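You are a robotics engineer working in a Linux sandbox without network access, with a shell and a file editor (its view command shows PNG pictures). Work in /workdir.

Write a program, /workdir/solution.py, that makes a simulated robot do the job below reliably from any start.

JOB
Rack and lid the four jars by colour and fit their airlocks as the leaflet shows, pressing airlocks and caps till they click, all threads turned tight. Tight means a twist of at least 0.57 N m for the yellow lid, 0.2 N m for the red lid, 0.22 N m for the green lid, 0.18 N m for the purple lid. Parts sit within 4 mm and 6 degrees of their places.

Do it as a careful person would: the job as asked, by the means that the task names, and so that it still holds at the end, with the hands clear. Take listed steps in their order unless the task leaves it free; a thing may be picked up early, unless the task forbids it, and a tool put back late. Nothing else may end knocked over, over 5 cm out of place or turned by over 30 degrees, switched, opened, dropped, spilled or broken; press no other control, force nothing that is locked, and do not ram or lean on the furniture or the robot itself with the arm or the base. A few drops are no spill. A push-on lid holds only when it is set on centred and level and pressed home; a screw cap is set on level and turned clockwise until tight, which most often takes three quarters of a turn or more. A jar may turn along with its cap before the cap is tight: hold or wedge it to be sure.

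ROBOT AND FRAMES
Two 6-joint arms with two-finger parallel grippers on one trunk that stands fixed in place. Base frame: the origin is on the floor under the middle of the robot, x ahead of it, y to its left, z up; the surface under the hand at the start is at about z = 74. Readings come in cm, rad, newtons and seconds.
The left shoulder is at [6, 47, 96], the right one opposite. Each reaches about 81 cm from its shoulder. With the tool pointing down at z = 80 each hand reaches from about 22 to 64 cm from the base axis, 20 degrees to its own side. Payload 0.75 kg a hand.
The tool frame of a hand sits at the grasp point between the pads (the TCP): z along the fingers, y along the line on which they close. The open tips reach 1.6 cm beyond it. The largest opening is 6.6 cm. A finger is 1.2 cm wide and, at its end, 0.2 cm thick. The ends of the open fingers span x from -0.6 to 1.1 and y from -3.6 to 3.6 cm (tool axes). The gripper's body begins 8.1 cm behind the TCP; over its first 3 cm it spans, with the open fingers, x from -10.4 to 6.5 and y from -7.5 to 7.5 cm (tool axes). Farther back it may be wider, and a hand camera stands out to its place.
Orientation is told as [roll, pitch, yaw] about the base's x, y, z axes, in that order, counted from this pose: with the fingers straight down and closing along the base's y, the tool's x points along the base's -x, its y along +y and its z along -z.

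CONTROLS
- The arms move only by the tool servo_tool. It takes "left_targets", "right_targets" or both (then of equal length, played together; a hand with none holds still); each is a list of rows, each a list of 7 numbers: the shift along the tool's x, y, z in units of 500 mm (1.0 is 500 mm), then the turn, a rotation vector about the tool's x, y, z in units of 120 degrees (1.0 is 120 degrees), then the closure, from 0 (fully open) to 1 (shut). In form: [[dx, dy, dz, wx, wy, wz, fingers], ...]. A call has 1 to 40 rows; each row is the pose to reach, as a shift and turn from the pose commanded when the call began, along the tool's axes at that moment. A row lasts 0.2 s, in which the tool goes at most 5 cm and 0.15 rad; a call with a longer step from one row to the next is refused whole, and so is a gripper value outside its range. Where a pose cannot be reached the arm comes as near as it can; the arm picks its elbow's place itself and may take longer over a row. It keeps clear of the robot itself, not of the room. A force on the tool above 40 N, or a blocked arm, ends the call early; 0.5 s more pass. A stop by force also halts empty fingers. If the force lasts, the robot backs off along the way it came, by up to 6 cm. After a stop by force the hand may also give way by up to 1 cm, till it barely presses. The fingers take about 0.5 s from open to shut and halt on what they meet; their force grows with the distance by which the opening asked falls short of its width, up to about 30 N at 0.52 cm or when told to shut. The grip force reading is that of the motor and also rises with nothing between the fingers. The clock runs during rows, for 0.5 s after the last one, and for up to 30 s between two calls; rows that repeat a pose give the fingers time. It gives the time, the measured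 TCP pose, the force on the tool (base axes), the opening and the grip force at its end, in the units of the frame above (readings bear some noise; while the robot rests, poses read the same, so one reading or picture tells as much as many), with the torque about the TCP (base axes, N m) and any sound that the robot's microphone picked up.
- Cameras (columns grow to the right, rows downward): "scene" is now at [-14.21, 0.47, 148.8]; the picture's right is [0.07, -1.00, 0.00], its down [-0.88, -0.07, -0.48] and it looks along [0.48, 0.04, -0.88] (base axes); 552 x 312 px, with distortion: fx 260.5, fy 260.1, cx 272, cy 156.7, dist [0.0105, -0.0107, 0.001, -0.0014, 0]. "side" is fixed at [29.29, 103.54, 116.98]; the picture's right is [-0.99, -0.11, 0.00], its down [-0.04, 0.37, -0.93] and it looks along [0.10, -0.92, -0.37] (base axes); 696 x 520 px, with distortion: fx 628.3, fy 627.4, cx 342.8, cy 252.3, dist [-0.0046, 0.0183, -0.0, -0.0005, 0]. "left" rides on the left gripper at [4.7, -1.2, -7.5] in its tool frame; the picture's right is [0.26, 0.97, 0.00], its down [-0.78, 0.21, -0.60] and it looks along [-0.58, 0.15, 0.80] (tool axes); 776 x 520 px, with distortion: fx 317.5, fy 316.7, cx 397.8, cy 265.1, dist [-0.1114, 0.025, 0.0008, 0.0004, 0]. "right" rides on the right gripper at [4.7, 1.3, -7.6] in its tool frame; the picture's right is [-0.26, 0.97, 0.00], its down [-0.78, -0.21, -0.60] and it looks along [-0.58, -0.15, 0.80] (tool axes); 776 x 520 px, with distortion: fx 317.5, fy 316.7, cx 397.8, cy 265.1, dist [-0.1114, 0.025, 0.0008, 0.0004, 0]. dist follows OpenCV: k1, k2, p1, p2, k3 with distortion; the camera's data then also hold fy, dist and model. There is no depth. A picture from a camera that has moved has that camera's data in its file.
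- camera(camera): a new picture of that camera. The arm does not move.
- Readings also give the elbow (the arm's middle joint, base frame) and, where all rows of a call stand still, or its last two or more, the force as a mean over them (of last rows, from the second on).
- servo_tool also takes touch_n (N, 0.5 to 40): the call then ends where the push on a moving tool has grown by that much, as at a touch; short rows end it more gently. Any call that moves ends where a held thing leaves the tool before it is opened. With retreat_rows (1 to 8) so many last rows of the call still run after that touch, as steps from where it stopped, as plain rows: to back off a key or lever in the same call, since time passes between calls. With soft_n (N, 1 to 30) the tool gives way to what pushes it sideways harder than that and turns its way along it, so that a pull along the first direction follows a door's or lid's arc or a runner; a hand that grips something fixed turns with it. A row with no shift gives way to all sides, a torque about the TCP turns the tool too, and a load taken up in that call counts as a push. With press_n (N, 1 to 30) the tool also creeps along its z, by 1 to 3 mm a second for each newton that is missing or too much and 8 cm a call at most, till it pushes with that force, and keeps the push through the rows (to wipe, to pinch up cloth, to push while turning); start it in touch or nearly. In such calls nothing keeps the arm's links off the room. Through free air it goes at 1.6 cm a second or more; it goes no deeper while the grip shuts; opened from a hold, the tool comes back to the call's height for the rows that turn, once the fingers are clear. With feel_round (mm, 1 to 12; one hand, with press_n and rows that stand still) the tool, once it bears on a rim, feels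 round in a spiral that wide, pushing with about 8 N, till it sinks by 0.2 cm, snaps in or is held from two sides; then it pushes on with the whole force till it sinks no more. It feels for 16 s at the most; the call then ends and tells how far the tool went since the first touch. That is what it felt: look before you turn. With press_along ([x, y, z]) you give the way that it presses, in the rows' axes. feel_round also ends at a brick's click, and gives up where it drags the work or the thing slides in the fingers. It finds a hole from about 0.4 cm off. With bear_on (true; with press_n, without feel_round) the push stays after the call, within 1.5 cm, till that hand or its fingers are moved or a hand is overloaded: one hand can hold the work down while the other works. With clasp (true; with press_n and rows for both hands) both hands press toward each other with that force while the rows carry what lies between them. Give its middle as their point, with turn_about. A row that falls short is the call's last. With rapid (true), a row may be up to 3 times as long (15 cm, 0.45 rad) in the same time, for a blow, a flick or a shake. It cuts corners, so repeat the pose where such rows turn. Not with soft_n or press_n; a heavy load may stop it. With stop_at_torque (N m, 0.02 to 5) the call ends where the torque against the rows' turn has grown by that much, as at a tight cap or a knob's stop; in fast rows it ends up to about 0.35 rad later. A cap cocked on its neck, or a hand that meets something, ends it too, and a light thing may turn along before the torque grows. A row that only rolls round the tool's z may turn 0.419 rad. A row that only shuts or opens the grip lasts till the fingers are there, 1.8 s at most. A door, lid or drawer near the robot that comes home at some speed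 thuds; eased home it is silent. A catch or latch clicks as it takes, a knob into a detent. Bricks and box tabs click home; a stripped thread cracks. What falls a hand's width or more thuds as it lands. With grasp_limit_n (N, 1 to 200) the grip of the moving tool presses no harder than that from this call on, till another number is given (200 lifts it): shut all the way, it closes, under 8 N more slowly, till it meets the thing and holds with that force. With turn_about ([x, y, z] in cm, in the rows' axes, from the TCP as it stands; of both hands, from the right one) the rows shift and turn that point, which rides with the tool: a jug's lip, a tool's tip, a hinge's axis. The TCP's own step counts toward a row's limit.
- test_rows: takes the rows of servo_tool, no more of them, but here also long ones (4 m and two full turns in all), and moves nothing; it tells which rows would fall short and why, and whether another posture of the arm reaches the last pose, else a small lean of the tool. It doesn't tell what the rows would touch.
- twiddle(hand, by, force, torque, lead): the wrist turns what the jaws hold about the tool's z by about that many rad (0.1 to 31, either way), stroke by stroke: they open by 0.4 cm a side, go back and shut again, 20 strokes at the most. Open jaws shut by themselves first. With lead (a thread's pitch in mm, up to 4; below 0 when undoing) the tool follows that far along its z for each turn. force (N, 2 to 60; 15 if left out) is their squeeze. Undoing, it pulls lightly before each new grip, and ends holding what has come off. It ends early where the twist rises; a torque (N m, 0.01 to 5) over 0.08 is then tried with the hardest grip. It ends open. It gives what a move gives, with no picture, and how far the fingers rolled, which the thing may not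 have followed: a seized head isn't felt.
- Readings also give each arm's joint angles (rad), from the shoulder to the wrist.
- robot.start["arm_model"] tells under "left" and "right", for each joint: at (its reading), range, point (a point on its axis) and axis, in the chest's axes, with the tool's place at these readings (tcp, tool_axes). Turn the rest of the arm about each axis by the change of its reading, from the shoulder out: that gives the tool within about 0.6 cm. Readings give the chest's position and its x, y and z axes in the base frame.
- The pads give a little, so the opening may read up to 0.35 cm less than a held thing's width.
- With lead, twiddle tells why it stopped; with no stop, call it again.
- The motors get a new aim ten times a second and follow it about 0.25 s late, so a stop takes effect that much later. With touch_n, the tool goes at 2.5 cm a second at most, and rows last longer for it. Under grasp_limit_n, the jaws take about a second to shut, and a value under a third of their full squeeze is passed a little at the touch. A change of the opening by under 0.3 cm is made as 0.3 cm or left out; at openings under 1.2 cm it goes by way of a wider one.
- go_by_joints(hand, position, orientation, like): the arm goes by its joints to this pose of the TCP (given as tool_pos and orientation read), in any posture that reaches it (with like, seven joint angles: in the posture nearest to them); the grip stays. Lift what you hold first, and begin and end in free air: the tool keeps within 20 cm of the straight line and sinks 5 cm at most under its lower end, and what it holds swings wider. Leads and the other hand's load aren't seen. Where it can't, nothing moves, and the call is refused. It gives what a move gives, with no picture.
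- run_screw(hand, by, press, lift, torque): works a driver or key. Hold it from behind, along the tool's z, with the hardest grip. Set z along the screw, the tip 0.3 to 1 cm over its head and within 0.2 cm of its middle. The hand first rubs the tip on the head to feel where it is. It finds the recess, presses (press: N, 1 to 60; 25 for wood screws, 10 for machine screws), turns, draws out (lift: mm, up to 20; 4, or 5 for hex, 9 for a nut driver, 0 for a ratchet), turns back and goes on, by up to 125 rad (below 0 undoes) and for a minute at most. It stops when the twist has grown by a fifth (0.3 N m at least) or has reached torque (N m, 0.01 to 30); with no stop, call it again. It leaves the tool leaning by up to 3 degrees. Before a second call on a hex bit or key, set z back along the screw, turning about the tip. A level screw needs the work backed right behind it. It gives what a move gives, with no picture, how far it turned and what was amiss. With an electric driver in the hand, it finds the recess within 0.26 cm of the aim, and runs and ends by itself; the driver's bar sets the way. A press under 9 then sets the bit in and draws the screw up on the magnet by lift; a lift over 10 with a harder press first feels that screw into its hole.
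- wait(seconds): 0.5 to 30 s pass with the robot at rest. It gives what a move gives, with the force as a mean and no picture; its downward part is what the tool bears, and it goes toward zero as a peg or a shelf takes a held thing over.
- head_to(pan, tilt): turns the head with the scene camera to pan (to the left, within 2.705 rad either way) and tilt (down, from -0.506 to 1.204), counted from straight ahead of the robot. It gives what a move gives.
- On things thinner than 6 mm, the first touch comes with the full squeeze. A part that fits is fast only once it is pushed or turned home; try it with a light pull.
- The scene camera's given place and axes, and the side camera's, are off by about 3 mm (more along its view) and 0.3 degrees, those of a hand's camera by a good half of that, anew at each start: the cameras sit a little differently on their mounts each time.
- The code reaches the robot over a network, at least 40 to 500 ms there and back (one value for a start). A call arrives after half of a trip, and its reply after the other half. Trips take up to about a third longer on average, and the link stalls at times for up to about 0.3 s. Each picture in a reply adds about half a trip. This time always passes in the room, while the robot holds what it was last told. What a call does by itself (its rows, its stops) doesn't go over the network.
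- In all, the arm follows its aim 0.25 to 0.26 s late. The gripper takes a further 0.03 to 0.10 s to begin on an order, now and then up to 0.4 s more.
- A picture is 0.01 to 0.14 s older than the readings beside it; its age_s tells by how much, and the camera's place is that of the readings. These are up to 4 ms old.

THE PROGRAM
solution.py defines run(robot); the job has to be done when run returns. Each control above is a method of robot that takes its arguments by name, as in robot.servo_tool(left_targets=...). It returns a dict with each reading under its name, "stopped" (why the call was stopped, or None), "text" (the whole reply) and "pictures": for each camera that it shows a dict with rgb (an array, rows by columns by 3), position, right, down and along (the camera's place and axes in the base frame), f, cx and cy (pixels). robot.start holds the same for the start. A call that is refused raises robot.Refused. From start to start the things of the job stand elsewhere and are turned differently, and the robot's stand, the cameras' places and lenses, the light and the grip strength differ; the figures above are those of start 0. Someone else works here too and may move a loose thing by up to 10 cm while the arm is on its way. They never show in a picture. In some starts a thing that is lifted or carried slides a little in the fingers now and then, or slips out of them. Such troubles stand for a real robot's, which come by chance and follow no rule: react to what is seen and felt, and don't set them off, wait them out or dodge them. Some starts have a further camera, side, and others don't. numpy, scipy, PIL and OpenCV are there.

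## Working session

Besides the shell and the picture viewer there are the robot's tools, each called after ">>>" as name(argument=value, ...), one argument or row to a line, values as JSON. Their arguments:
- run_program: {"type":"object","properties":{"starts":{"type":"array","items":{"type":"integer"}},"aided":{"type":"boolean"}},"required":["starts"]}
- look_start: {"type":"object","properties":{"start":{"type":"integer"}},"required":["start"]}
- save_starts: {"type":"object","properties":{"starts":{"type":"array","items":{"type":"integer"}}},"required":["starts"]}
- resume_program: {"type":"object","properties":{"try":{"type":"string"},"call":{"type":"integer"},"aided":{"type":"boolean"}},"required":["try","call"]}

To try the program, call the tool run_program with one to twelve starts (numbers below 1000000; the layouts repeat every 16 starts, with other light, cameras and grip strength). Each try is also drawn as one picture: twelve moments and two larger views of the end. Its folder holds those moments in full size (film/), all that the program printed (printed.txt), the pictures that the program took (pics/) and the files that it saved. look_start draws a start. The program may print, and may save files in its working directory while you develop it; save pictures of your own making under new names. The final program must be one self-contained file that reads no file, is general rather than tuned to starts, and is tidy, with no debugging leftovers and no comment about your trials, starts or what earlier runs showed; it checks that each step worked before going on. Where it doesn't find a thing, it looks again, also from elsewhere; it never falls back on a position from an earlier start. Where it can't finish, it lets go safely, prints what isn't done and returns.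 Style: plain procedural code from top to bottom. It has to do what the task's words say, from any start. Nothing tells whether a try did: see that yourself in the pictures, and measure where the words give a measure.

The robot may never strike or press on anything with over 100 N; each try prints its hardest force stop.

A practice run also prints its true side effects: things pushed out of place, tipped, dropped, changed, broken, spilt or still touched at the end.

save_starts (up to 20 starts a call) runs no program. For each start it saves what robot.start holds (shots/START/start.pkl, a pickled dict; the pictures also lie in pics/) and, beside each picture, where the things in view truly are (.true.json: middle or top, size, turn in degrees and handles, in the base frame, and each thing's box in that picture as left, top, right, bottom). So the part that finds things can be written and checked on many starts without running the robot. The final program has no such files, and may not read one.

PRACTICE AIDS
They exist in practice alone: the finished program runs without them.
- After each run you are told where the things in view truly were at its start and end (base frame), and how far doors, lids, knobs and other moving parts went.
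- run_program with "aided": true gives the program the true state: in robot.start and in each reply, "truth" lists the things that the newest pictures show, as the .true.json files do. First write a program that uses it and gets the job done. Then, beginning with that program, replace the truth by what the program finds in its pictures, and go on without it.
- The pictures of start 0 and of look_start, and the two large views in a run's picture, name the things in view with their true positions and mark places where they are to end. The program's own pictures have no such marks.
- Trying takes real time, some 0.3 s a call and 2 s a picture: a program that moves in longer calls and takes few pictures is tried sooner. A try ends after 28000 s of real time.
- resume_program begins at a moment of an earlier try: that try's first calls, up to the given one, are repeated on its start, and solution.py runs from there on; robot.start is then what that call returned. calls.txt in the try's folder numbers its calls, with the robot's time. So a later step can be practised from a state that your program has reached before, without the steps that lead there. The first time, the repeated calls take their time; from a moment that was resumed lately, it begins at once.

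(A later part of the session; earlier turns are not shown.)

```bash
cd /workdir && wc -l src/*.py && cat src/j_job.py
```

```text
   150 src/a_basics.py
   100 src/b_shapes.py
   244 src/c_vision.py
   234 src/d_world.py
   289 src/e_find.py
   132 src/f_motion.py
   123 src/g_space.py
   147 src/h_look.py
   143 src/i_plan.py
   548 src/j_job.py
    37 src/k.py
    79 src/x_dev.py
  2226 total


# ---------------------------------------------------------------- taking and putting

TIGHT = {"yellow": 0.57, "red": 0.2, "green": 0.22, "purple": 0.18}
WRIST_FRICTION = 0.07
ENTRY_DEPTHS = {"jar": (2.6, 1.8), "lid": (0.9, 0.52), "airlock": (1.9, 1.4), "float": (1.2, 0.7), "cap": (0.75, 0.4)}
SCREWED_DEPTH = 1.25
FLOAT_DEPTH = 4.75
FRUITLESS = []


def holds_still(hand, thing):
    """Whether the part is still between the fingers; if it is not, the belief about it is given up."""
    if ARM[hand]["opening"] > min(grip[2] for grip in GRIPS[thing["kind"]]) - 0.7:
        return True
    lose(thing)
    return False


def shut_on(hand, thing):
    """Closes the fingers; a round part then lies midway between them and square to them."""
    set_opening(hand, 0)
    local = inverse(ARM[hand]["tool"]) @ thing["pose"]
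    local = pose(local[:3, 3] * [1, 0, 1], turn_onto(local[:3, 2], local[:3, 2] * [1, 0, 1]) @ local[:3, :3])
    set_thing(thing, ARM[hand]["tool"] @ local, np.array([0.25, 0.12, 0.25, 0.04, 0.1, 0.04]), hand)
    return holds_still(hand, thing)


def way_out(tool):
    """The direction nearest to up in which the fingers slide off a part."""
    return unit(UP - tool[:3, 1] * tool[2, 1])


def back_off(hand, tool):
    """A pose over this one from which the camera has a good view of what was between the fingers."""
    choices = np.array([shifted(tool, up * way_out(tool) - back * tool[:3, 2]) for up, back in ((3, 4), (5, 1), (4, 0))])
    room = clearance(choices, hand_balls(FULL_OPENING))
    return choices[np.argmin(np.minimum(posture_cost(hand, choices), 99) / 4 + np.arange(3) - 6 * np.minimum(room, 1.2))]


def let_go(hand, thing, on=None):
    """Opens the fingers a little, rises off the part and looks at it."""
    set_opening(hand, min(ARM[hand]["opening"] + 1.3, FULL_OPENING))
    set_thing(thing, thing["pose"], spread(0.25, 0.25, 0.08, 0.08), on)
    ARM[hand].update(push=0.0, bound=False)
    tool = ARM[hand]["tool"]
    above = shifted(tool, 2.5 * way_out(tool))
    follow({hand: np.r_[line_path(hand, tool, above, 5), line_path(hand, above, back_off(hand, tool), 10)]})


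def pick(thing, onward):
    """Takes the part by its best grasp and lifts it. Returns the hand, or None if it has to be tried anew."""
    for _ in range(3):
        grasp = best_grasp(thing, onward)
        hand, planned = grasp["hand"], thing["pose"]
        if not np.isfinite(grasp["cost"]):
            return None
        thing.setdefault("failures", np.zeros(onward.shape))[grasp["index"]] += 2
        ARM[hand]["closure"] = 0.0
        if not (park(OTHER[hand]) and travel(hand, back_off(hand, planned @ grasp["hold"]))):
            return None
        look(hand)
        change = step_between(planned, thing["pose"])
        if not thing["known"] or (norm(change[:3]) < 0.5 and norm(change[3:]) < 0.12):
            break
    ARM[hand]["closure"] = 1 - grasp["opening"] / FULL_OPENING
    for rise in (2.8, 0):
        target = thing["pose"] @ grasp["hold"]
        if not thing["known"] or norm(step_between(planned, thing["pose"]) * [1, 1, 1, 4, 4, 4]) > 1.5:
            go_straight(hand, back_off(hand, planned @ grasp["hold"]))
            return None
        if not rise:
            settle(hand, shifted(target, 2.5 * way_out(target)), 0.2, 1)
        go_straight(hand, shifted(target, rise * way_out(target)), 8 if rise else 4)
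        look(hand)
    held = False
    if thing["known"] and norm(thing["pose"][:3, 3] - planned[:3, 3]) < 2:
        settle(hand, shifted(target, (thing["pose"] @ grasp["hold"] - target)[:3, 3]), 0.15, 1)
        held = shut_on(hand, thing) and ARM[hand]["opening"] < grasp["width"] + 0.4
    if not held:
        set_opening(hand, grasp["opening"])
        lose(thing)
    tool = ARM[hand]["tool"]
    go_straight(hand, shifted(tool, 4 * UP), 6) or go_straight(hand, shifted(tool, 3 * UP), 6)
    look(hand)
    return hand if held and holds_still(hand, thing) else None


def tool_for(thing, middle, axis=UP):
    """The tool's pose that puts the held part's middle and axis there."""
    frame = thing["pose"]
    return pose(middle, turn_onto(frame[:3, 2], axis) @ frame[:3, :3]) @ inverse(frame) @ ARM[hand_holding(thing)]["tool"]


def lay_down(hand, thing, place):
    """Lowers the part till it rests on flat ground."""
    middle, axis = place["pose"][:3, 3], place["pose"][:3, 2]
    go_straight(hand, tool_for(thing, middle + 1.0 * UP, axis))
    look(hand)
    if holds_still(hand, thing):
        go_straight(hand, tool_for(thing, middle - 0.15 * UP, axis), 3, 2)
    return holds_still(hand, thing)


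def depth_in(thing, place):
    return mouth_of(place)[2] + SHAPES[thing["kind"]]["half"] - thing["pose"][2, 3]


def tool_at_depth(thing, place, depth, aside=0, axis=UP):
    """The tool's pose that puts the held part's foot so deep in the mouth."""
    return tool_for(thing, mouth_of(place) + aside - depth * UP + SHAPES[thing["kind"]]["half"] * axis, axis)


def jar_under(name):
    """The racked jar that is, or carries, the thing of this name."""
    thing = THINGS.get(name)
    return thing and (thing if thing["on"] == "rack" else jar_under(thing["on"]))


def expect_upright(name):
    """A racked jar sways at a touch, and stands straight again once it is left alone."""
    jar = jar_under(name)
    if jar:
        middle = seat_in(THINGS["rack"], "jar", jar["colour"])["pose"][:3, 3]
        set_thing(jar, pose(middle + np.clip(jar["pose"][:3, 3] - middle, -0.08, 0.08) * [1, 1, 0]),
                  spread(0.1, 0.02, 0.003), "rack")


def fix_in(thing, place, depth):
    """Believes from now on that the part is fast in its seat."""
    local = pose(place["mouth"] + (SHAPES[thing["kind"]]["half"] - depth) * UP)
    set_thing(thing, THINGS[place["on"]]["pose"] @ local, spread(0.03, 0.04, 0.006), place["on"])
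    thing["fitted"] = True
    expect_upright(thing["name"])


def hooking_poses(thing, place, side):
    """A skirt dips on one side, comes up against the neck there, and is levelled over it."""
    axis = unit(UP + side * 0.45 / (SHAPES[thing["kind"]]["radius"] - 0.3))
    stops = ((-0.85, 0.3, axis), (-0.08, 0.3, axis), (-0.08, -0.3, axis), (0.35, -0.25, UP),
             (ENTRY_DEPTHS[thing["kind"]][0], 0, UP))
    return [tool_at_depth(thing, place, depth, out * side, up) for depth, out, up in stops]


def hook_on(hand, thing, place, attempt):
    """Sets a lid or cap over its neck."""
    near = unit(ARM[hand]["tool"][:3, 0] * [1, 1, 0])
    sides = [near, -near, np.cross(UP, near), np.cross(near, UP)]
    dipped = np.array([hooking_poses(thing, place, side)[1] for side in sides])
    cost = grasp_costs(hand, dipped, ARM[hand]["opening"], (thing["name"], place["on"])) + [0, 0.5, 1, 1]
    side = sides[np.argsort(cost)[attempt % max(1, (cost < cost.min() + 5).sum())]]
    go_straight(hand, hooking_poses(thing, place, side)[0], 4)
    look(hand)
    poses = hooking_poses(thing, place, side)
    if holds_still(hand, thing) and go_straight(hand, poses[1], 2, 2) and go_straight(hand, poses[2], 1.5, 2):
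        follow({hand: np.r_[line_path(hand, poses[2], poses[3], 1.5), line_path(hand, poses[3], poses[4], 1.5)]}, 2)


def lower_in(hand, thing, place, attempt):
    """Lowers a part straight into a hole; later attempts aim a little to its sides."""
    aside = 0.13 * leaning_axes(90 * DEG, 5)[2 * attempt % 5] * (attempt > 1)
    aim = ENTRY_DEPTHS[thing["kind"]][0]
    go_straight(hand, tool_at_depth(thing, place, -0.6), 4)
    look(hand)
    settle(hand, tool_at_depth(thing, place, -0.3, aside), 0.07)
    for depth in (0.7, aim):
        go_straight(hand, tool_at_depth(thing, place, depth, aside), 2.5, 2)
        if depth_in(thing, place) < 0.3:
            break


def enter(hand, thing, place, gripped):
    """Brings the part into the mouth. If it comes to rest on the rim, lifts it and aims anew."""
    for attempt in range(7):
        if not (holds_still(hand, gripped) and go_straight(hand, tool_at_depth(thing, place, -1.4), 5)):
            return False
        look(hand)
        clear_height = ARM[hand]["tool"][2, 3]
        if holds_still(hand, gripped):
            (hook_on if thing["kind"] in ("lid", "cap") else lower_in)(hand, thing, place, attempt)
        if not holds_still(hand, gripped):
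            return False
        loosen(gripped, spread(0.1, 0.1, 0.05, 0.05))
        if jar_under(place["on"]):
            loosen(jar_under(place["on"]), spread(0.1, 0.02, 0.02))
        look(hand)
        if depth_in(thing, place) > ENTRY_DEPTHS[thing["kind"]][1] and is_over(thing, place, 0.4, 8):
            return holds_still(hand, gripped)
        go_straight(hand, shifted(ARM[hand]["tool"], (clear_height - ARM[hand]["tool"][2, 3]) * UP), 4)
        expect_upright(place["on"])
    return False


def is_over(thing, place, within, degrees):
    return norm((thing["pose"][:3, 3] - mouth_of(place))[:2]) < within and thing["pose"][2, 2] > np.cos(degrees * DEG)


def press_home(hand, thing, place):
    """Pushes harder and harder till the part clicks."""
    home = tool_at_depth(thing, place, SEAT_DEPTH[thing["kind"]])
    for push in (12, 17, 22, 27, 32):
        above = ARM[hand]["tool"][2, 3] - home[2, 3]
        if "snap" not in ROBOT["heard"] and above > -0.5:
            go_straight(hand, shifted(home, max(above, 0) * UP), 2, 5, push)
    ease_off(hand)
    return "snap" in ROBOT["heard"]


def ease_off(hand):
    if ARM[hand]["push"]:
        go_straight(hand, ARM[hand]["tool"], 2, 3, 2)


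def sits_in(view, thing, place, depth, within=0.35):
    """Whether the picture shows the part upright in the mouth, and that deep."""
    return (rate(view, thing)["match"] > 0.6 * SURE_MATCH[thing["kind"]] and is_over(thing, place, 0.45, 6)
            and abs(depth_in(thing, place) - depth) < within)


def float_is_in(hand, thing, place):
    """Whether the float has sunk into its airlock: it shows in the mouth but doesn't stand out of it."""
    set_thing(thing, pose(mouth_of(place) - 3.05 * UP), spread(0.1, 0.05, 0.01), place["on"])
    view = look(hand)
    for rise in (0.3, 1.2):
        stuck = fit_alone(view, thing, pose(mouth_of(place) + rise * UP), spread(0.3, 0.5, 0.15), (14, 7, 3))
        if stuck["match"] > 0.7 and stuck["pose"][2, 3] > mouth_of(place)[2] - 1:
            set_thing(thing, stuck["pose"], spread(0.2, 0.2, 0.05))
            return False
    red, blue = chroma(sample(view["rgb"], project(view, mouth_of(place) - np.c_[[1.35, 2, 2.6]] * UP)))
    return (blue - red).max() > 0.1


def put(hand, thing, place, tool, for_good):
    """Carries the part to a place and leaves it there. True if it is seen to sit in that place's mouth."""
    kind = thing["kind"]
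    hover = shifted(tool, (SEAT_DEPTH[kind] * ("mouth" in place) + 2.5) * UP)
    if not travel(hand, hover if np.isfinite(posture_cost(hand, hover)) else shifted(tool, 4 * UP)):
        return False
    held_as = thing["local"]
    look(hand)
    if not holds_still(hand, thing) or angle_between(held_as[:3, 2], thing["local"][:3, 2]) > 8 * DEG:
        return False
    if "mouth" not in place:
        if lay_down(hand, thing, place):
            let_go(hand, thing)
            thing.pop("failures", None)
            look(hand)
        return False
    ROBOT["heard"] = ""
    if not enter(hand, thing, place, thing):
        place["onward"] = place.get("onward", 0) + 100
        return False
    clicked = kind in ("airlock", "cap") and for_good and press_home(hand, thing, place)
    let_go(hand, thing, place["on"])
    thing.pop("failures", None)
    expect_upright(thing["name"])
    sits = float_is_in(hand, thing, place) if kind == "float" else sits_in(look(hand), thing, place, SEAT_DEPTH[kind])
    if for_good and (clicked if kind in ("airlock", "cap") else sits):
        fix_in(thing, place, FLOAT_DEPTH if kind == "float" else SEAT_DEPTH[kind])
    elif for_good and thing["known"]:
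        set_thing(thing, thing["pose"], spread(0.3, 0.3, 0.1, 0.1))
    return thing["fitted"]


def bring(thing, goal, places, onward):
    """Takes the part and puts it in its seat or, if that can't be done with this grasp, down on the way."""
    hand = pick(thing, onward)
    for _ in range(5):
        if hand and thing["on"] == hand and holds_still(hand, thing):
            cost, place, tool = best_place(hand, thing, goal, places)
            if np.isfinite(cost):
                put(hand, thing, place, tool, place is goal)
    if hand and thing["on"] == hand:
        set_aside(hand, thing)


def set_aside(hand, thing):
    """Puts the held part down on the nearest free spot, as it is."""
    axis = thing["pose"][:3, 2]
    for spot in sorted(free_spots(thing), key=lambda spot: norm(spot - SHOULDER[hand])):
        place = {"pose": pose(spot + resting_height(thing["kind"], axis) * UP, thing["pose"][:3, :3])}
        if travel(hand, tool_for(thing, place["pose"][:3, 3] + 3 * UP, axis)):
            lay_down(hand, thing, place)
            break
    let_go(hand, thing)
    look(hand)


def open_seats(kind):
    """The seats that are ready for a part of this kind, each with the parts that could go there."""
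    seats = []
    for colour in COLOURS[::-1] if kind in ("jar", "lid") else COLOURS:
        jar, lid = THINGS[colour + " jar"], THINGS[colour + " lid"]
        airlock = part_on(lid, "airlock")
        if next_step(colour) == kind:
            parent = {"jar": THINGS["rack"], "lid": jar, "airlock": lid}.get(kind, airlock)
            parts = [thing for thing in known_things() if thing["kind"] == kind and not thing["fitted"]
                     and thing["colour"] not in set(COLOURS) - {colour}]
            seats.append((seat_in(parent, kind, colour), [airlock] if kind == "airlock" and airlock else parts))
    return seats


def next_step(colour):
    """What this jar needs next; None when it is complete."""
    lid = THINGS[colour + " lid"]
    if not THINGS[colour + " jar"]["fitted"]:
        return "jar"
    if not lid["tight"]:
        return "turn" if lid["fitted"] else "lid"
    airlock = part_on(lid, "airlock")
    for kind in ("airlock", "float", "cap"):
        part = airlock if kind == "airlock" else part_on(airlock, kind)
        if not (part and part["fitted"]):
            return kind
    return None


def fit_all(kind):
    """Fits the parts of one kind, the easiest first."""
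    for _ in range(24):
        if open_seats(kind) and missing_parts([kind]) and FRUITLESS.count(kind) < 2 and not search([kind]):
            FRUITLESS.append(kind)
        options = []
        for rank, (goal, parts) in enumerate(open_seats(kind)):
            if parts and (not options or min(options)[0] > (DETOUR if kind in ("jar", "lid") else 99)):
                places, onward = routes_to(parts[0], goal)
                options += [(best_grasp(part, onward)["cost"] + 8 * rank, rank, part["name"], goal, places, onward)
                            for part in parts]
        if not options or not np.isfinite(min(options)[0]):
            return
        _, _, name, goal, places, onward = min(options)
        make_sure_of(THINGS[name])
        if THINGS[name]["known"]:
            bring(THINGS[name], goal, places, onward)


# ---------------------------------------------------------------- screwing

def twist_felt(hand):
    return -np.dot(ROBOT["reading"][hand + "_wrist_torque"], ARM[hand]["tool"][:3, 2]) - WRIST_FRICTION


def upright_tool(hand, middle, roll):
    """The pose in which the tool holds a lid from straight above, with the wrist rolled so far."""
    tool = pose(middle + 1.15 * UP, TOOL_DOWN)
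    return tool @ pose(0, turn((roll - goal_angles(hand, tool)[5]) * UP)) @ pose([-0.1, 0, 0])


def roll_about(hand, tool, point, by, push):
    count = int(abs(by) / 0.13) + 2
    turns = np.outer(np.arange(1, count + 1) / count * by, tool[:3, 2])
    return follow({hand: goal_angles(hand, np.array([turned_about(tool, point, vector) for vector in turns]))}, 1, push)


def twist_tight(hand, wanted):
    """Rolls the wrist on in small steps till the twist stays safely above the wanted one."""
    twists = [0.0] * 3
    while min(twists[-3:]) < wanted + 0.08 and len(twists) < 40:
        step = np.clip((wanted + 0.2 - twists[-1]) / 30, 0, 0.025) + 0.04 * (len(twists) > 8 and max(twists[-3:]) < 0.1)
        send_commands({hand: [ARM[hand]["command"] @ pose(0, turn(step * UP))] * 2})
        twists.append(twist_felt(hand))
    send_commands({hand: [ARM[hand]["command"] @ pose(0, turn(-twists[-1] / 25 * UP))] * 2})
    return min(twists[-3:]) >= wanted + 0.08


def tighten_with_both_hands(hand, jar, lid):
    """Lifts the jar by its lid, has the other hand hold it, turns the lid tight and racks the jar again."""
    helper, side, home = OTHER[hand], np.sign(SHOULDER[hand][1]), ARM[hand]["tool"]
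    set_thing(jar, lid["pose"] @ pose(-5.2 * UP), spread(0.03, 0.05, 0.005), lid["name"])
    go_straight(hand, shifted(home, 4 * UP), 5)
    ARM[helper]["closure"] = 0.0
    ready = travel(hand, pose([37, 3 * side, 102], pointing(-90 * DEG * side, 33 * DEG)))
    for back in (9, 5, 0):
        ready = ready and holds_still(hand, lid)
        if ready:
            axes = turn_onto(-ARM[hand]["tool"][:3, 2], jar["pose"][:3, 2]) @ pointing(90 * DEG * side, 47 * DEG)
            grasp = pose(to_outer(jar["pose"], [0, 0, -1.8]), axes) @ pose([-0.3, 0, -0.4 - back])
            ready = travel(helper, grasp) if back == 9 else go_straight(helper, grasp, 5)
            ready = ready and (not back or rate(look(helper), jar)["match"] > 0.4)
    tight = False
    if ready and holds_still(hand, lid):
        set_opening(helper, 0)
        ARM[helper]["bound"] = True
        tight = ARM[helper]["opening"] > 4.8 and twist_tight(hand, TIGHT[lid["colour"]])
        set_opening(helper, FULL_OPENING)
        ARM[helper]["bound"] = False
        go_straight(helper, ARM[helper]["tool"] @ pose([0, 0, -8]))
        loosen(lid, spread(0.1, 0.1, 0.04, 0.04))
        look(helper)
    park(helper)
    socket = seat_in(THINGS["rack"], "jar", jar["colour"])
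    for _ in range(2):
        if holds_still(hand, lid) and travel(hand, shifted(home, 4.5 * UP)) and look(hand) and enter(hand, jar, socket, lid):
            fix_in(jar, socket, SEAT_DEPTH["jar"])
            return tight
    return False


def screw_tight(colour):
    """Runs the lid down its thread in strokes, then tightens it."""
    jar, lid = THINGS[colour + " jar"], THINGS[colour + " lid"]
    hand, neck = nearer_hand(lid["pose"][:3, 3]), seat_in(jar, "lid")
    park(OTHER[hand])
    for by in (5.2, 3.3, 3.3, 3.3):
        ARM[hand]["closure"] = 0.0
        if not travel(hand, shifted(upright_tool(hand, lid["pose"][:3, 3], -2.6), 2.6 * UP)):
            return
        loosen(lid, spread(0.05, 0.2, 0.02))
        if not sits_in(look(hand), lid, neck, 1.0, 0.55):
            lid["fitted"] = False
            set_thing(lid, lid["pose"], spread(0.3, 0.3, 0.1, 0.1))
            return
        middle = lid["pose"][:3, 3]
        tool = upright_tool(hand, middle, -2.6)
        go_straight(hand, tool, 4)
        settle(hand, tool, 0.12, 2)
        if not shut_on(hand, lid):
            go_straight(hand, shifted(tool, 4 * UP))
            return
        ARM[hand]["bound"] = True
        go_straight(hand, tool, 2, 3, 8)
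        roll_about(hand, tool, middle, by, 10)
        ease_off(hand)
        tight = by < 5 and tighten_with_both_hands(hand, jar, lid)
        if not lid["known"]:
            return
        if jar["on"] != "rack":
            set_thing(jar, jar["pose"], spread(0.3, 0.3, 0.1))
        let_go(hand, lid, jar["name"])
        fix_in(lid, neck, SCREWED_DEPTH if tight else 1.1)
        if tight:
            go_to_see(hand, lid["pose"][:3, 3], 16, 45)
            loosen(lid, spread(0.05, 0.2, 0.02))
            lid["tight"] = sits_in(look(hand), lid, neck, SCREWED_DEPTH, 0.22)
            if lid["tight"]:
                fix_in(lid, neck, SCREWED_DEPTH)
                return


# ---------------------------------------------------------------- sliding the rack

def working_pose():
    """Where the rack should stand so that a hand can reach straight down on each jar."""
    rack, outline = THINGS["rack"]["pose"], surface_points("rack")
    options = []
    for x in np.arange(31.0, max(rack[0, 3], 31.5)):
        for y in rack[1, 3] + np.arange(-2.0, 2.1):
            frame = pose([x, y, rack[2, 3]], turn(-90 * DEG * UP))
            sockets = to_outer(frame, [[along, SOCKET_Y, 0] for along in SOCKET_X.values()])
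            reach = np.min([norm((sockets - SHOULDER[hand])[:, :2]) for hand in HANDS], 0).max()
            sweep = np.array([to_outer(nudged(rack, share * step_between(rack, frame)), outline) for share in (0.3, 0.65, 1)])
            room = min(room_around(sweep, 0, ("rack",)).min(), table_margin(sweep).min())
            options.append((max(reach, 51) + 0.1 * y - 0.05 * x - 0.7 * min(x, 32) - 5 * min(room, 1.5), frame))
    return min(options, key=lambda option: option[0])[1]


def fingertip_holds(hand, goal, spot, way):
    """The tool's poses, in the rack's frame, with the shut fingertips at this spot; the roomiest first."""
    rack, balls = THINGS["rack"]["pose"], hand_balls(0.7)
    tips = np.array([pose(spot, rack[:3, :3].T @ pointing(heading * DEG, tilt * DEG)) @ pose([-0.3, 0, -1.2])
                     for heading in range(0, 360, 10) for tilt in range(-30, 56, 5)])
    for _ in range(6 * (way > 0)):
        tips[:, 1, 3] += (distance_to(SHAPES["rack"], placed_balls(tips, balls)) - balls[:, 3]).min(1) - 0.15
    before = rack @ pose([0, -way, 0]) @ tips
    cost = 12 * tips[:, 2, 2] + sum(posture_cost(hand, tools) for tools in (before, pose(4 * UP) @ before, goal @ tips))
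    cost -= 12 * sum(np.minimum(clearance(tools, balls, ("rack",)), 1) for tools in (before, pose(4 * UP) @ before, rack @ tips))
    return [tips[choice] for choice in np.argsort(cost)[:8] if np.isfinite(cost[choice])]


def slide_rack(goal, spots, way):
    """Slides the rack with both hands' shut fingertips, which bear on these spots of it, toward its y or back."""
    rack, holds = THINGS["rack"], {}
    clear, lifted = pose([0, -way, 0]), pose([0, -way, 4])
    for hand, spot in spots.items():
        set_opening(hand, 0.65)
        holds[hand] = next((hold for hold in fingertip_holds(hand, goal, spot, way)
                            if travel(hand, rack["pose"] @ lifted @ hold)), None)
        if holds[hand] is None:
            return
        look(hand)
    for frames, speed in (((rack["pose"] @ clear,), 5), ((rack["pose"], goal), 3), ((goal @ clear, goal @ lifted), 6)):
        paths = {hand: [] for hand in holds}
        starts = {hand: ARM[hand]["tool"] for hand in holds}
        for frame in frames:
            steps = {hand: step_between(starts[hand], frame @ holds[hand]) for hand in holds}
            count = int(max(norm(step[:3]) for step in steps.values()) / (0.2 * speed)) + 1
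            for hand, step in steps.items():
                paths[hand] += [goal_angles(hand, nudged(starts[hand], step * (i + 1) / count)) for i in range(count)]
                starts[hand] = frame @ holds[hand]
        follow(paths)
    set_thing(rack, goal, spread(0.8, 0.02, 0.001, 0.05))
    for hand in holds:
        look(hand)
    for hand in holds:
        park(hand)
        set_opening(hand, FULL_OPENING)
    find_carrier(overview(), rack, goal[1, 3] + np.arange(-8, 8, 0.8))
    look_at(to_outer(rack["pose"], [-9, 0, 4]))


def is_near(frame, goal, within):
    step = step_between(frame, goal)
    return abs(step[0]) + 13.5 * abs(step[5]) < within and abs(step[1]) < 3.5


def draw_rack_near():
    """Hooks into the end holes and pulls the empty rack into both arms' reach."""
    for _ in range(3):
        goal = working_pose()
        if not is_near(THINGS["rack"]["pose"], goal, 1.6):
            slide_rack(goal, {"left": [-13.5, -1.75, 1.0], "right": [13.5, -1.75, 1.0]}, -1)


def push_rack_back(home):
    for _ in range(3):
        if not is_near(THINGS["rack"]["pose"], home, 3.5) and THINGS["rack"]["pose"][0, 3] < home[0, 3] - 2:
            slide_rack(home, {"left": [-16, -5.5, 0.8], "right": [16, -5.5, 0.8]}, 1)


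# ---------------------------------------------------------------- the job

def assemble():
    if not survey():
        print("Not done: the rack was not found.")
        return
    home = THINGS["rack"]["pose"]
    draw_rack_near()
    for _ in range(3):
        fit_all("jar")
        for _ in range(3):
            fit_all("lid")
            for colour in COLOURS:
                if next_step(colour) == "turn":
                    screw_tight(colour)
        for kind in ("airlock", "float", "cap"):
            fit_all(kind)
    push_rack_back(home)
    for colour in COLOURS:
        if next_step(colour):
            print(f"Not done: the {colour} jar, from its step '{next_step(colour)}' on.")


def run(robot):
    begin(robot)
    assemble()
    for hand in HANDS:
        park(hand)
```

```bash
cd /workdir && cat src/h_look.py src/i_plan.py
```

```text
# ---------------------------------------------------------------- looking and searching

VIEW_ANGLES = ((28, 0), (35, 55), (35, -55), (8, 0))


def refit(view, thing):
    """Tries to find a thing near where it was believed, after a nudge or a slip in the fingers."""
    steps = [np.zeros(6)]
    if thing["on"] in HANDS:
        across, closing, along = ARM[thing["on"]]["tool"][:3, :3].T
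        lever = thing["pose"][:3, 3] - to_outer(ARM[thing["on"]]["tool"], [0.3, 0, 1])
        steps += [angle * np.r_[np.cross(closing, lever), closing] for angle in (-1.0, -0.6, -0.3, 0.3, 0.6, 1.0)]
        steps += [np.r_[0.7 * way, 0, 0, 0] for way in (across, -across, along, -UP)]
    doubt = spread(1.0, 0.02, 0.001, 0.06) if thing["kind"] in CARRIERS else spread(0.6, 0.5, 0.15, 0.15)
    best = max((fit_alone(view, thing, nudged(thing["pose"], step), doubt, (22, 12, 6, 3)) for step in steps),
               key=lambda fit: fit["match"] * fit["share"] ** 0.3)
    if best["match"] > max(SURE_MATCH[thing["kind"]], thing["match"] + 0.1) and best["share"] > 0.6 * thing["share"]:
        set_thing(thing, best["pose"], doubt / 2, thing["on"])
        correct_belief(view, [thing])
        rate(view, thing)


def lose(thing):
    """Gives up the belief about a thing and about all that it carries."""
    for other in known_things():
        if other["on"] == thing["name"]:
            lose(other)
    thing.update(known=False, fitted=False, tight=False, on=None, local=thing["pose"])


def vouched_for(thing, things):
    """Whether something that is fitted on this thing is seen in its place."""
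    return any(other["on"] == thing["name"] and other["fitted"]
               and ((other["share"] > 0.3 and other["match"] > 0.6) or vouched_for(other, things)) for other in things)


def look(hand, roughly=False):
    """Takes a picture with the hand's camera and brings the belief up to date with it."""
    view = take_view(hand)
    if roughly:
        align_roughly(view)
    BELIEF["cov"][SLOTS[hand], SLOTS[hand]] += np.diag((0.01 * ARM_SPREAD) ** 2)
    things = [thing for thing in known_things()
              if norm(thing["pose"][:3, 3] - view["frame"][:3, 3]) < 36 + SHAPES[thing["kind"]]["radius"]]
    for thing in things:
        if thing["kind"] in CARRIERS:
            loosen(thing, spread(0.02, 0, 0, 0.001))
        elif not thing["fitted"] or thing["on"] in HANDS:
            loosen(thing, spread(0.02, 0.02, 0.003, 0.003) * (2.5 if thing["on"] in HANDS else 1))
    correct_belief(view, things)
    for thing in things:
        rate(view, thing)
    for thing in things:
        sure = SURE_MATCH[thing["kind"]]
        if (thing["fitted"] and thing["on"] not in HANDS) or vouched_for(thing, things):
            continue
        if thing["share"] > 0.25 and thing["match"] < sure:
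            refit(view, thing)
        if thing["kind"] == "rack" and thing["share"] > 0.3 and thing["match"] < 0.5 * sure:
            find_carrier(view, thing, thing["pose"][1, 3] + np.arange(-12, 12, 0.8))
        elif thing["kind"] not in CARRIERS and thing["on"] is None:
            check_way_up(view, thing)
            if thing["share"] > 0.55 and thing["match"] < 0.55 * sure:
                lose(thing)
    find_parts(view)
    return view


def nearer_hand(point):
    return min(HANDS, key=lambda hand: norm(point - SHOULDER[hand]))


def look_at(point, turn_of_view=0, distance=26):
    hand = nearer_hand(point)
    return go_to_see(hand, point, distance, *VIEW_ANGLES[turn_of_view % len(VIEW_ANGLES)]) and look(hand)


def overview(pan=0.1, tilt=1.0):
    for hand in HANDS:
        park(hand)
    take_reading(ROBOT["robot"].head_to(pan=pan, tilt=tilt))
    return take_view("scene")


def missing_parts(kinds):
    return [thing for thing in THINGS.values() if thing["kind"] in kinds and not thing["known"]]


def search(kinds):
    """Looks closely wherever the head's picture shows a missing part's colour, then all over the table."""
    scene = overview()
    holder, rack = THINGS["holder"]["pose"], THINGS["rack"]["pose"]
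    sweep = [to_outer(holder, [x, 12, 1]) for x in (-5, 6)] + [to_outer(rack, [x, 3, 2]) for x in (-10, 10)]
    grid = ground_grid(np.arange(30, 75, 14), np.arange(-60, 80, 17), TABLE_Z + 2).reshape(-1, 3)
    visits = []
    while missing_parts(kinds) and len(visits) < 40:
        missing = missing_parts(kinds)
        hints = [point_at_height(scene, middle, TABLE_Z + (6 if thing["kind"] == "jar" else 2)) for thing in missing
                 for middle, _, _ in colour_patches(scene, unexplained(scene, thing), thing["kind"])[:3]]
        home = missing[0]["pose"] if missing[0]["pose"][2, 3] else THINGS["board" if missing[0]["colour"] in COLOURS else "holder"]["pose"]
        spots = [(point, 0) for point in hints] + [(home[:3, 3], 0.9)]
        spots += [(point, 1 + norm(point - home[:3, 3]) / 60) for point in sweep]
        spots += [(point, 1.3 + norm(point - home[:3, 3]) / 60) for point in grid[table_margin(grid) > 3]]
        counts = [sum(norm(point - visit) < 5 for visit in visits) for point, _ in spots]
        choice = int(np.argmin([0.7 * count + delay for count, (_, delay) in zip(counts, spots)]))
        visits.append(spots[choice][0])
        look_at(visits[-1], counts[choice] + 3 * (choice > len(hints)))
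    return not missing_parts(kinds)


def survey():
    """Finds the table and the rack, learns both arms' errors from views of the rack, and finds all parts."""
    for kind in CARRIERS:
        add_thing(kind, kind, "wood")
    for kind, colour in (("lid", None), ("jar", None), ("float", "blue"), ("airlock", "clear"), ("cap", "white")):
        for number, own in enumerate(COLOURS):
            add_thing(f"{kind} {number + 1}" if colour else f"{own} {kind}", kind, colour or own)
    rack = THINGS["rack"]
    for pan, tilt in ((0.1, 1.0), (0.4, 0.9), (-0.3, 0.9)):
        scene = overview(pan, tilt)
        find_carrier(scene, rack, np.arange(-30, 40, 0.8))
        if rack["known"]:
            break
    else:
        return False
    find_table(scene)
    for name, side in (("board", 1), ("holder", -1)):
        find_carrier(scene, THINGS[name], rack["pose"][1, 3] + side * np.arange(20, 50, 0.8))
    for hand, side, board in (("right", 1, THINGS["holder"]), ("left", -1, THINGS["board"])):
        for slant, swing in ((25, 0), (35, 55), (15, -55)):
            go_to_see(hand, to_outer(rack["pose"], [6 * side, 0, 2]), 28, slant, swing)
            look(hand, roughly=True)
        for depth, slant, swing in ((-5, 20, 0), (11, 20, 25 * side)) if board["known"] else ():
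            go_to_see(hand, to_outer(board["pose"], [3 * side, depth, 2]), 29, slant, swing)
            look(hand)
    if missing_parts(COLOUR_MIDDLE):
        search(COLOUR_MIDDLE)
    return True


def make_sure_of(thing):
    """Looks at a lying part from other sides till it is clear which end is its top."""
    for turn_of_view in (1, 2, 0, 3):
        if thing["known"] and thing["pose"][2, 2] < 0.6 and thing["way_up"] < 0.9:
            look_at(thing["pose"][:3, 3], turn_of_view, 23)


# ---------------------------------------------------------------- choosing grasps
# A grip is a height on the part's axis, how far beyond the TCP that point lies, and the width there.
# A hold is the tool's pose in the part's frame; it may be spun freely about the part's axis.
# A place has the pose of the part in it and, unless it is flat ground, the thing whose mouth takes the part.

GRIPS = {"jar": [(4.6, 1.0, 4.4), (1.6, 0.6, 5.6)], "lid": [(0.15, 1.05, 5.2)], "cap": [(0.3, 1.15, 3.8)],
         "airlock": [(2.8, 0.9, 3.2), (1.0, 0.9, 3.2)], "float": [(0.6, 1.1, 2.15)]}
SLANTS = np.array([-135, -120, -105, -90, -70, -50, -30, -15, 0, 15, 25, 35, 45, 55, 70, 90, 105, 120, 135]) * DEG
SPINS = np.array([pose(0, turn(angle * UP)) for angle in np.arange(24) * 15 * DEG])
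SEAT_DEPTH = {"jar": 2.6, "lid": 0.75, "airlock": 2.4, "float": 1.2, "cap": 0.93}
DETOUR = 12.0
ON_ITS_SIDE = {"jar": 4, "lid": 25, "airlock": 4, "float": 4, "cap": 25}


def mouth_of(place):
    return to_outer(THINGS[place["on"]]["pose"], place["mouth"])


def seat_in(parent, kind, colour=None):
    mouth = [SOCKET_X[colour], SOCKET_Y, 1.8] if kind == "jar" else SHAPES[parent["kind"]]["half"] * UP
    place = {"on": parent["name"], "mouth": mouth}
    return dict(place, pose=pose(mouth_of(place) + (SHAPES[kind]["half"] - SEAT_DEPTH[kind]) * UP))


def part_on(parent, kind):
    return next((thing for thing in known_things() if thing["on"] == parent["name"] and thing["kind"] == kind), None)


def grasp_costs(hand, tools, opening, ignore):
    """How awkward and how cramped the hand is at each pose."""
    cost = posture_cost(hand, tools) + (tools[..., 2, 1] / 0.35) ** 2 + 4 * ramp(tools[..., 2, 2], -0.9, -0.4) ** 2
    cost[(tools[..., 2, 2] > -0.45) | (abs(tools[..., 2, 1]) > 0.6)] = np.inf
    fine = np.isfinite(cost)
    if fine.any():
        balls = hand_balls(opening)
        room, room_above = (clearance(pose(rise * UP) @ tools[fine], balls, ignore) for rise in (0, 0.8))
        liftable = np.isfinite(posture_cost(hand, pose(4 * UP) @ tools[fine]))
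        cramped = 3 * ramp(-room_above, -0.9, 0) ** 2 + 4 * ramp(-room, -0.4, 0) ** 2
        cost[fine] += np.where((room > 0.04) & liftable, cramped, np.inf)
    return cost


def sight_cost(hand, kind, holds):
    """How badly the hand's camera sees a part held like this go into its seat."""
    cameras = holds @ ARM[hand]["mount"]
    line = unit(-(SHAPES[kind]["half"] + 0.5) * UP - cameras[..., :3, 3])
    off_middle = np.arccos((line * cameras[..., :3, 2]).sum(-1)) / DEG
    slant = np.arctan2(-holds[..., 2, 0], -holds[..., 2, 2]) / DEG
    cost = ((slant - (20 if kind == "jar" else 28)) / 14) ** 2 + (kind != "jar") * (np.maximum(off_middle - 36, 0) / 3) ** 2
    return np.where((slant > -5) & (slant < 66) & ((kind != "jar") | (holds[..., 2, 3] > 4)), cost, np.inf)


def costs_at(place, hand, thing, holds, opening):
    """For each hold, the least cost of the hand with the part in this place, and the tool's pose for it."""
    tools = place["pose"] @ SPINS @ holds[:, None]
    cost = grasp_costs(hand, tools, opening, (thing["name"], place["on"]))
    if "mouth" in place:
        cost += sight_cost(hand, thing["kind"], holds)[:, None]
    return cost.min(1), tools[np.arange(len(holds)), cost.argmin(1)]


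def holds_for(grip, aside=0.0):
    return np.array([pose(grip[0] * UP, pointing(0, slant)) @ pose([-0.3, aside, -grip[1]]) for slant in SLANTS])


def all_costs_at(place, thing, gap=0.8, aside=0.0):
    """costs_at for each hand, grip and slant."""
    found = [[costs_at(place, hand, thing, holds_for(grip, aside), min(grip[2] + 2 * gap, FULL_OPENING))
              for grip in GRIPS[thing["kind"]]] for hand in HANDS]
    cost, tools = (np.array([[pair[i] for pair in row] for row in found]) for i in (0, 1))
    if thing["kind"] == "jar" and place["pose"][2, 2] < 0.8:
        cost[:, 0] = np.inf
    return cost, tools


def free_spots(thing):
    """A few roomy, flat spots: handy for the left arm, for the right one, and for both."""
    grid = ground_grid(np.arange(28, 60, 1.5), np.arange(-60, 70, 1.5), TABLE_Z).reshape(-1, 3)
    grid = grid[table_margin(grid) > 8]
    size = max(SHAPES[thing["kind"]]["half"], SHAPES[thing["kind"]]["radius"])
    for board in known_things():
        if board["kind"] in ("board", "holder"):
            grid[(abs(to_inner(board["pose"], grid)[:, :2]) < np.array([11.7, 12.9]) - size - 1).all(1), 2] += 1
    circle, ignore = np.array(leaning_axes(90 * DEG, 16)), (thing["name"],)
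    clear = [room_around(grid[:, None] + radius * circle + 0.9 * UP, 0, ignore) > 0.8 for radius in np.arange(0, size + 6, 1.0)]
    room = np.cumprod(clear, 0).sum(0) - 1 - size
    left, right = (norm((grid - SHOULDER[hand])[:, :2]) for hand in HANDS)
    spots = []
    for cost in [abs(left - 38) + 0.15 * right, abs(right - 38) + 0.15 * left] + [np.maximum(left, right)] * 3:
        cost = np.where(room >= 1, cost - 2.5 * room, np.inf)
        for spot in spots:
            cost[norm(grid - spot) < 5] = np.inf
        if np.isfinite(cost.min()):
            spots.append(grid[np.argmin(cost)])
    return spots


def stopovers(thing, goal):
    """Places where the part can be put down to be taken anew."""
    kind = thing["kind"]
    places = [{"on": None, "pose": pose(spot + resting_height(kind, axis) * UP, turn_onto(UP, axis))}
              for spot in free_spots(thing) for axis in [UP] * (kind != "airlock") + leaning_axes(90 * DEG, 8)]
    if kind == "airlock":
        lids = [lid for lid in known_things() if lid["tight"] and lid["name"] != goal["on"]]
        places += [seat_in(lid, kind) for lid in lids if (part_on(lid, kind) or thing) is thing]
    return places


def routes_to(thing, goal):
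    """The stopovers with the cost from each on to the goal, and the cost to the goal from each grasp."""
    places = stopovers(thing, goal)
    direct = onward = all_costs_at(goal, thing, 0.5)[0]
    costs = [all_costs_at(place, thing)[0] for place in places]
    for _ in range(3):
        for place, cost in zip(places, costs):
            place["onward"] = DETOUR + ON_ITS_SIDE[thing["kind"]] * (place["pose"][2, 2] < 0.5) + (cost + onward).min()
        onward = np.min([direct] + [place["onward"] + cost for place, cost in zip(places, costs)], 0)
    return places, onward


def best_grasp(thing, onward):
    """The best way to take a part. One that lies in a tight spot is taken off centre, and rolls."""
    options = []
    asides = (-1.2, -0.6, 0.6, 1.2) if abs(thing["pose"][2, 2]) < 0.4 else ()
    for gap, aside, extra in [(1.0, 0, 0), (0.55, 0, 2)] + [(0.7, aside, 9 * abs(aside)) for aside in asides]:
        cost, tools = all_costs_at({"on": None, "pose": thing["pose"]}, thing, gap, aside)
        cost = cost + extra + onward + thing.get("failures", 0)
        index = np.unravel_index(np.argmin(cost), cost.shape)
        width = GRIPS[thing["kind"]][index[1]][2]
        options.append({"cost": cost[index], "index": index, "hand": HANDS[index[0]], "width": width,
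                        "opening": min(width + 2 * gap, FULL_OPENING), "hold": inverse(thing["pose"]) @ tools[index]})
    return min(options, key=lambda option: option["cost"])


def best_place(hand, thing, goal, places):
    """Where to take the held part, as it really sits in the fingers, and the tool's pose there."""
    options = []
    for place in [goal] + places:
        cost, tools = costs_at(place, hand, thing, inverse(thing["local"])[None], ARM[hand]["opening"] + 1)
        options.append((cost[0] + place.get("onward", 0), place, tools[0]))
    return min(options, key=lambda option: option[0])
```

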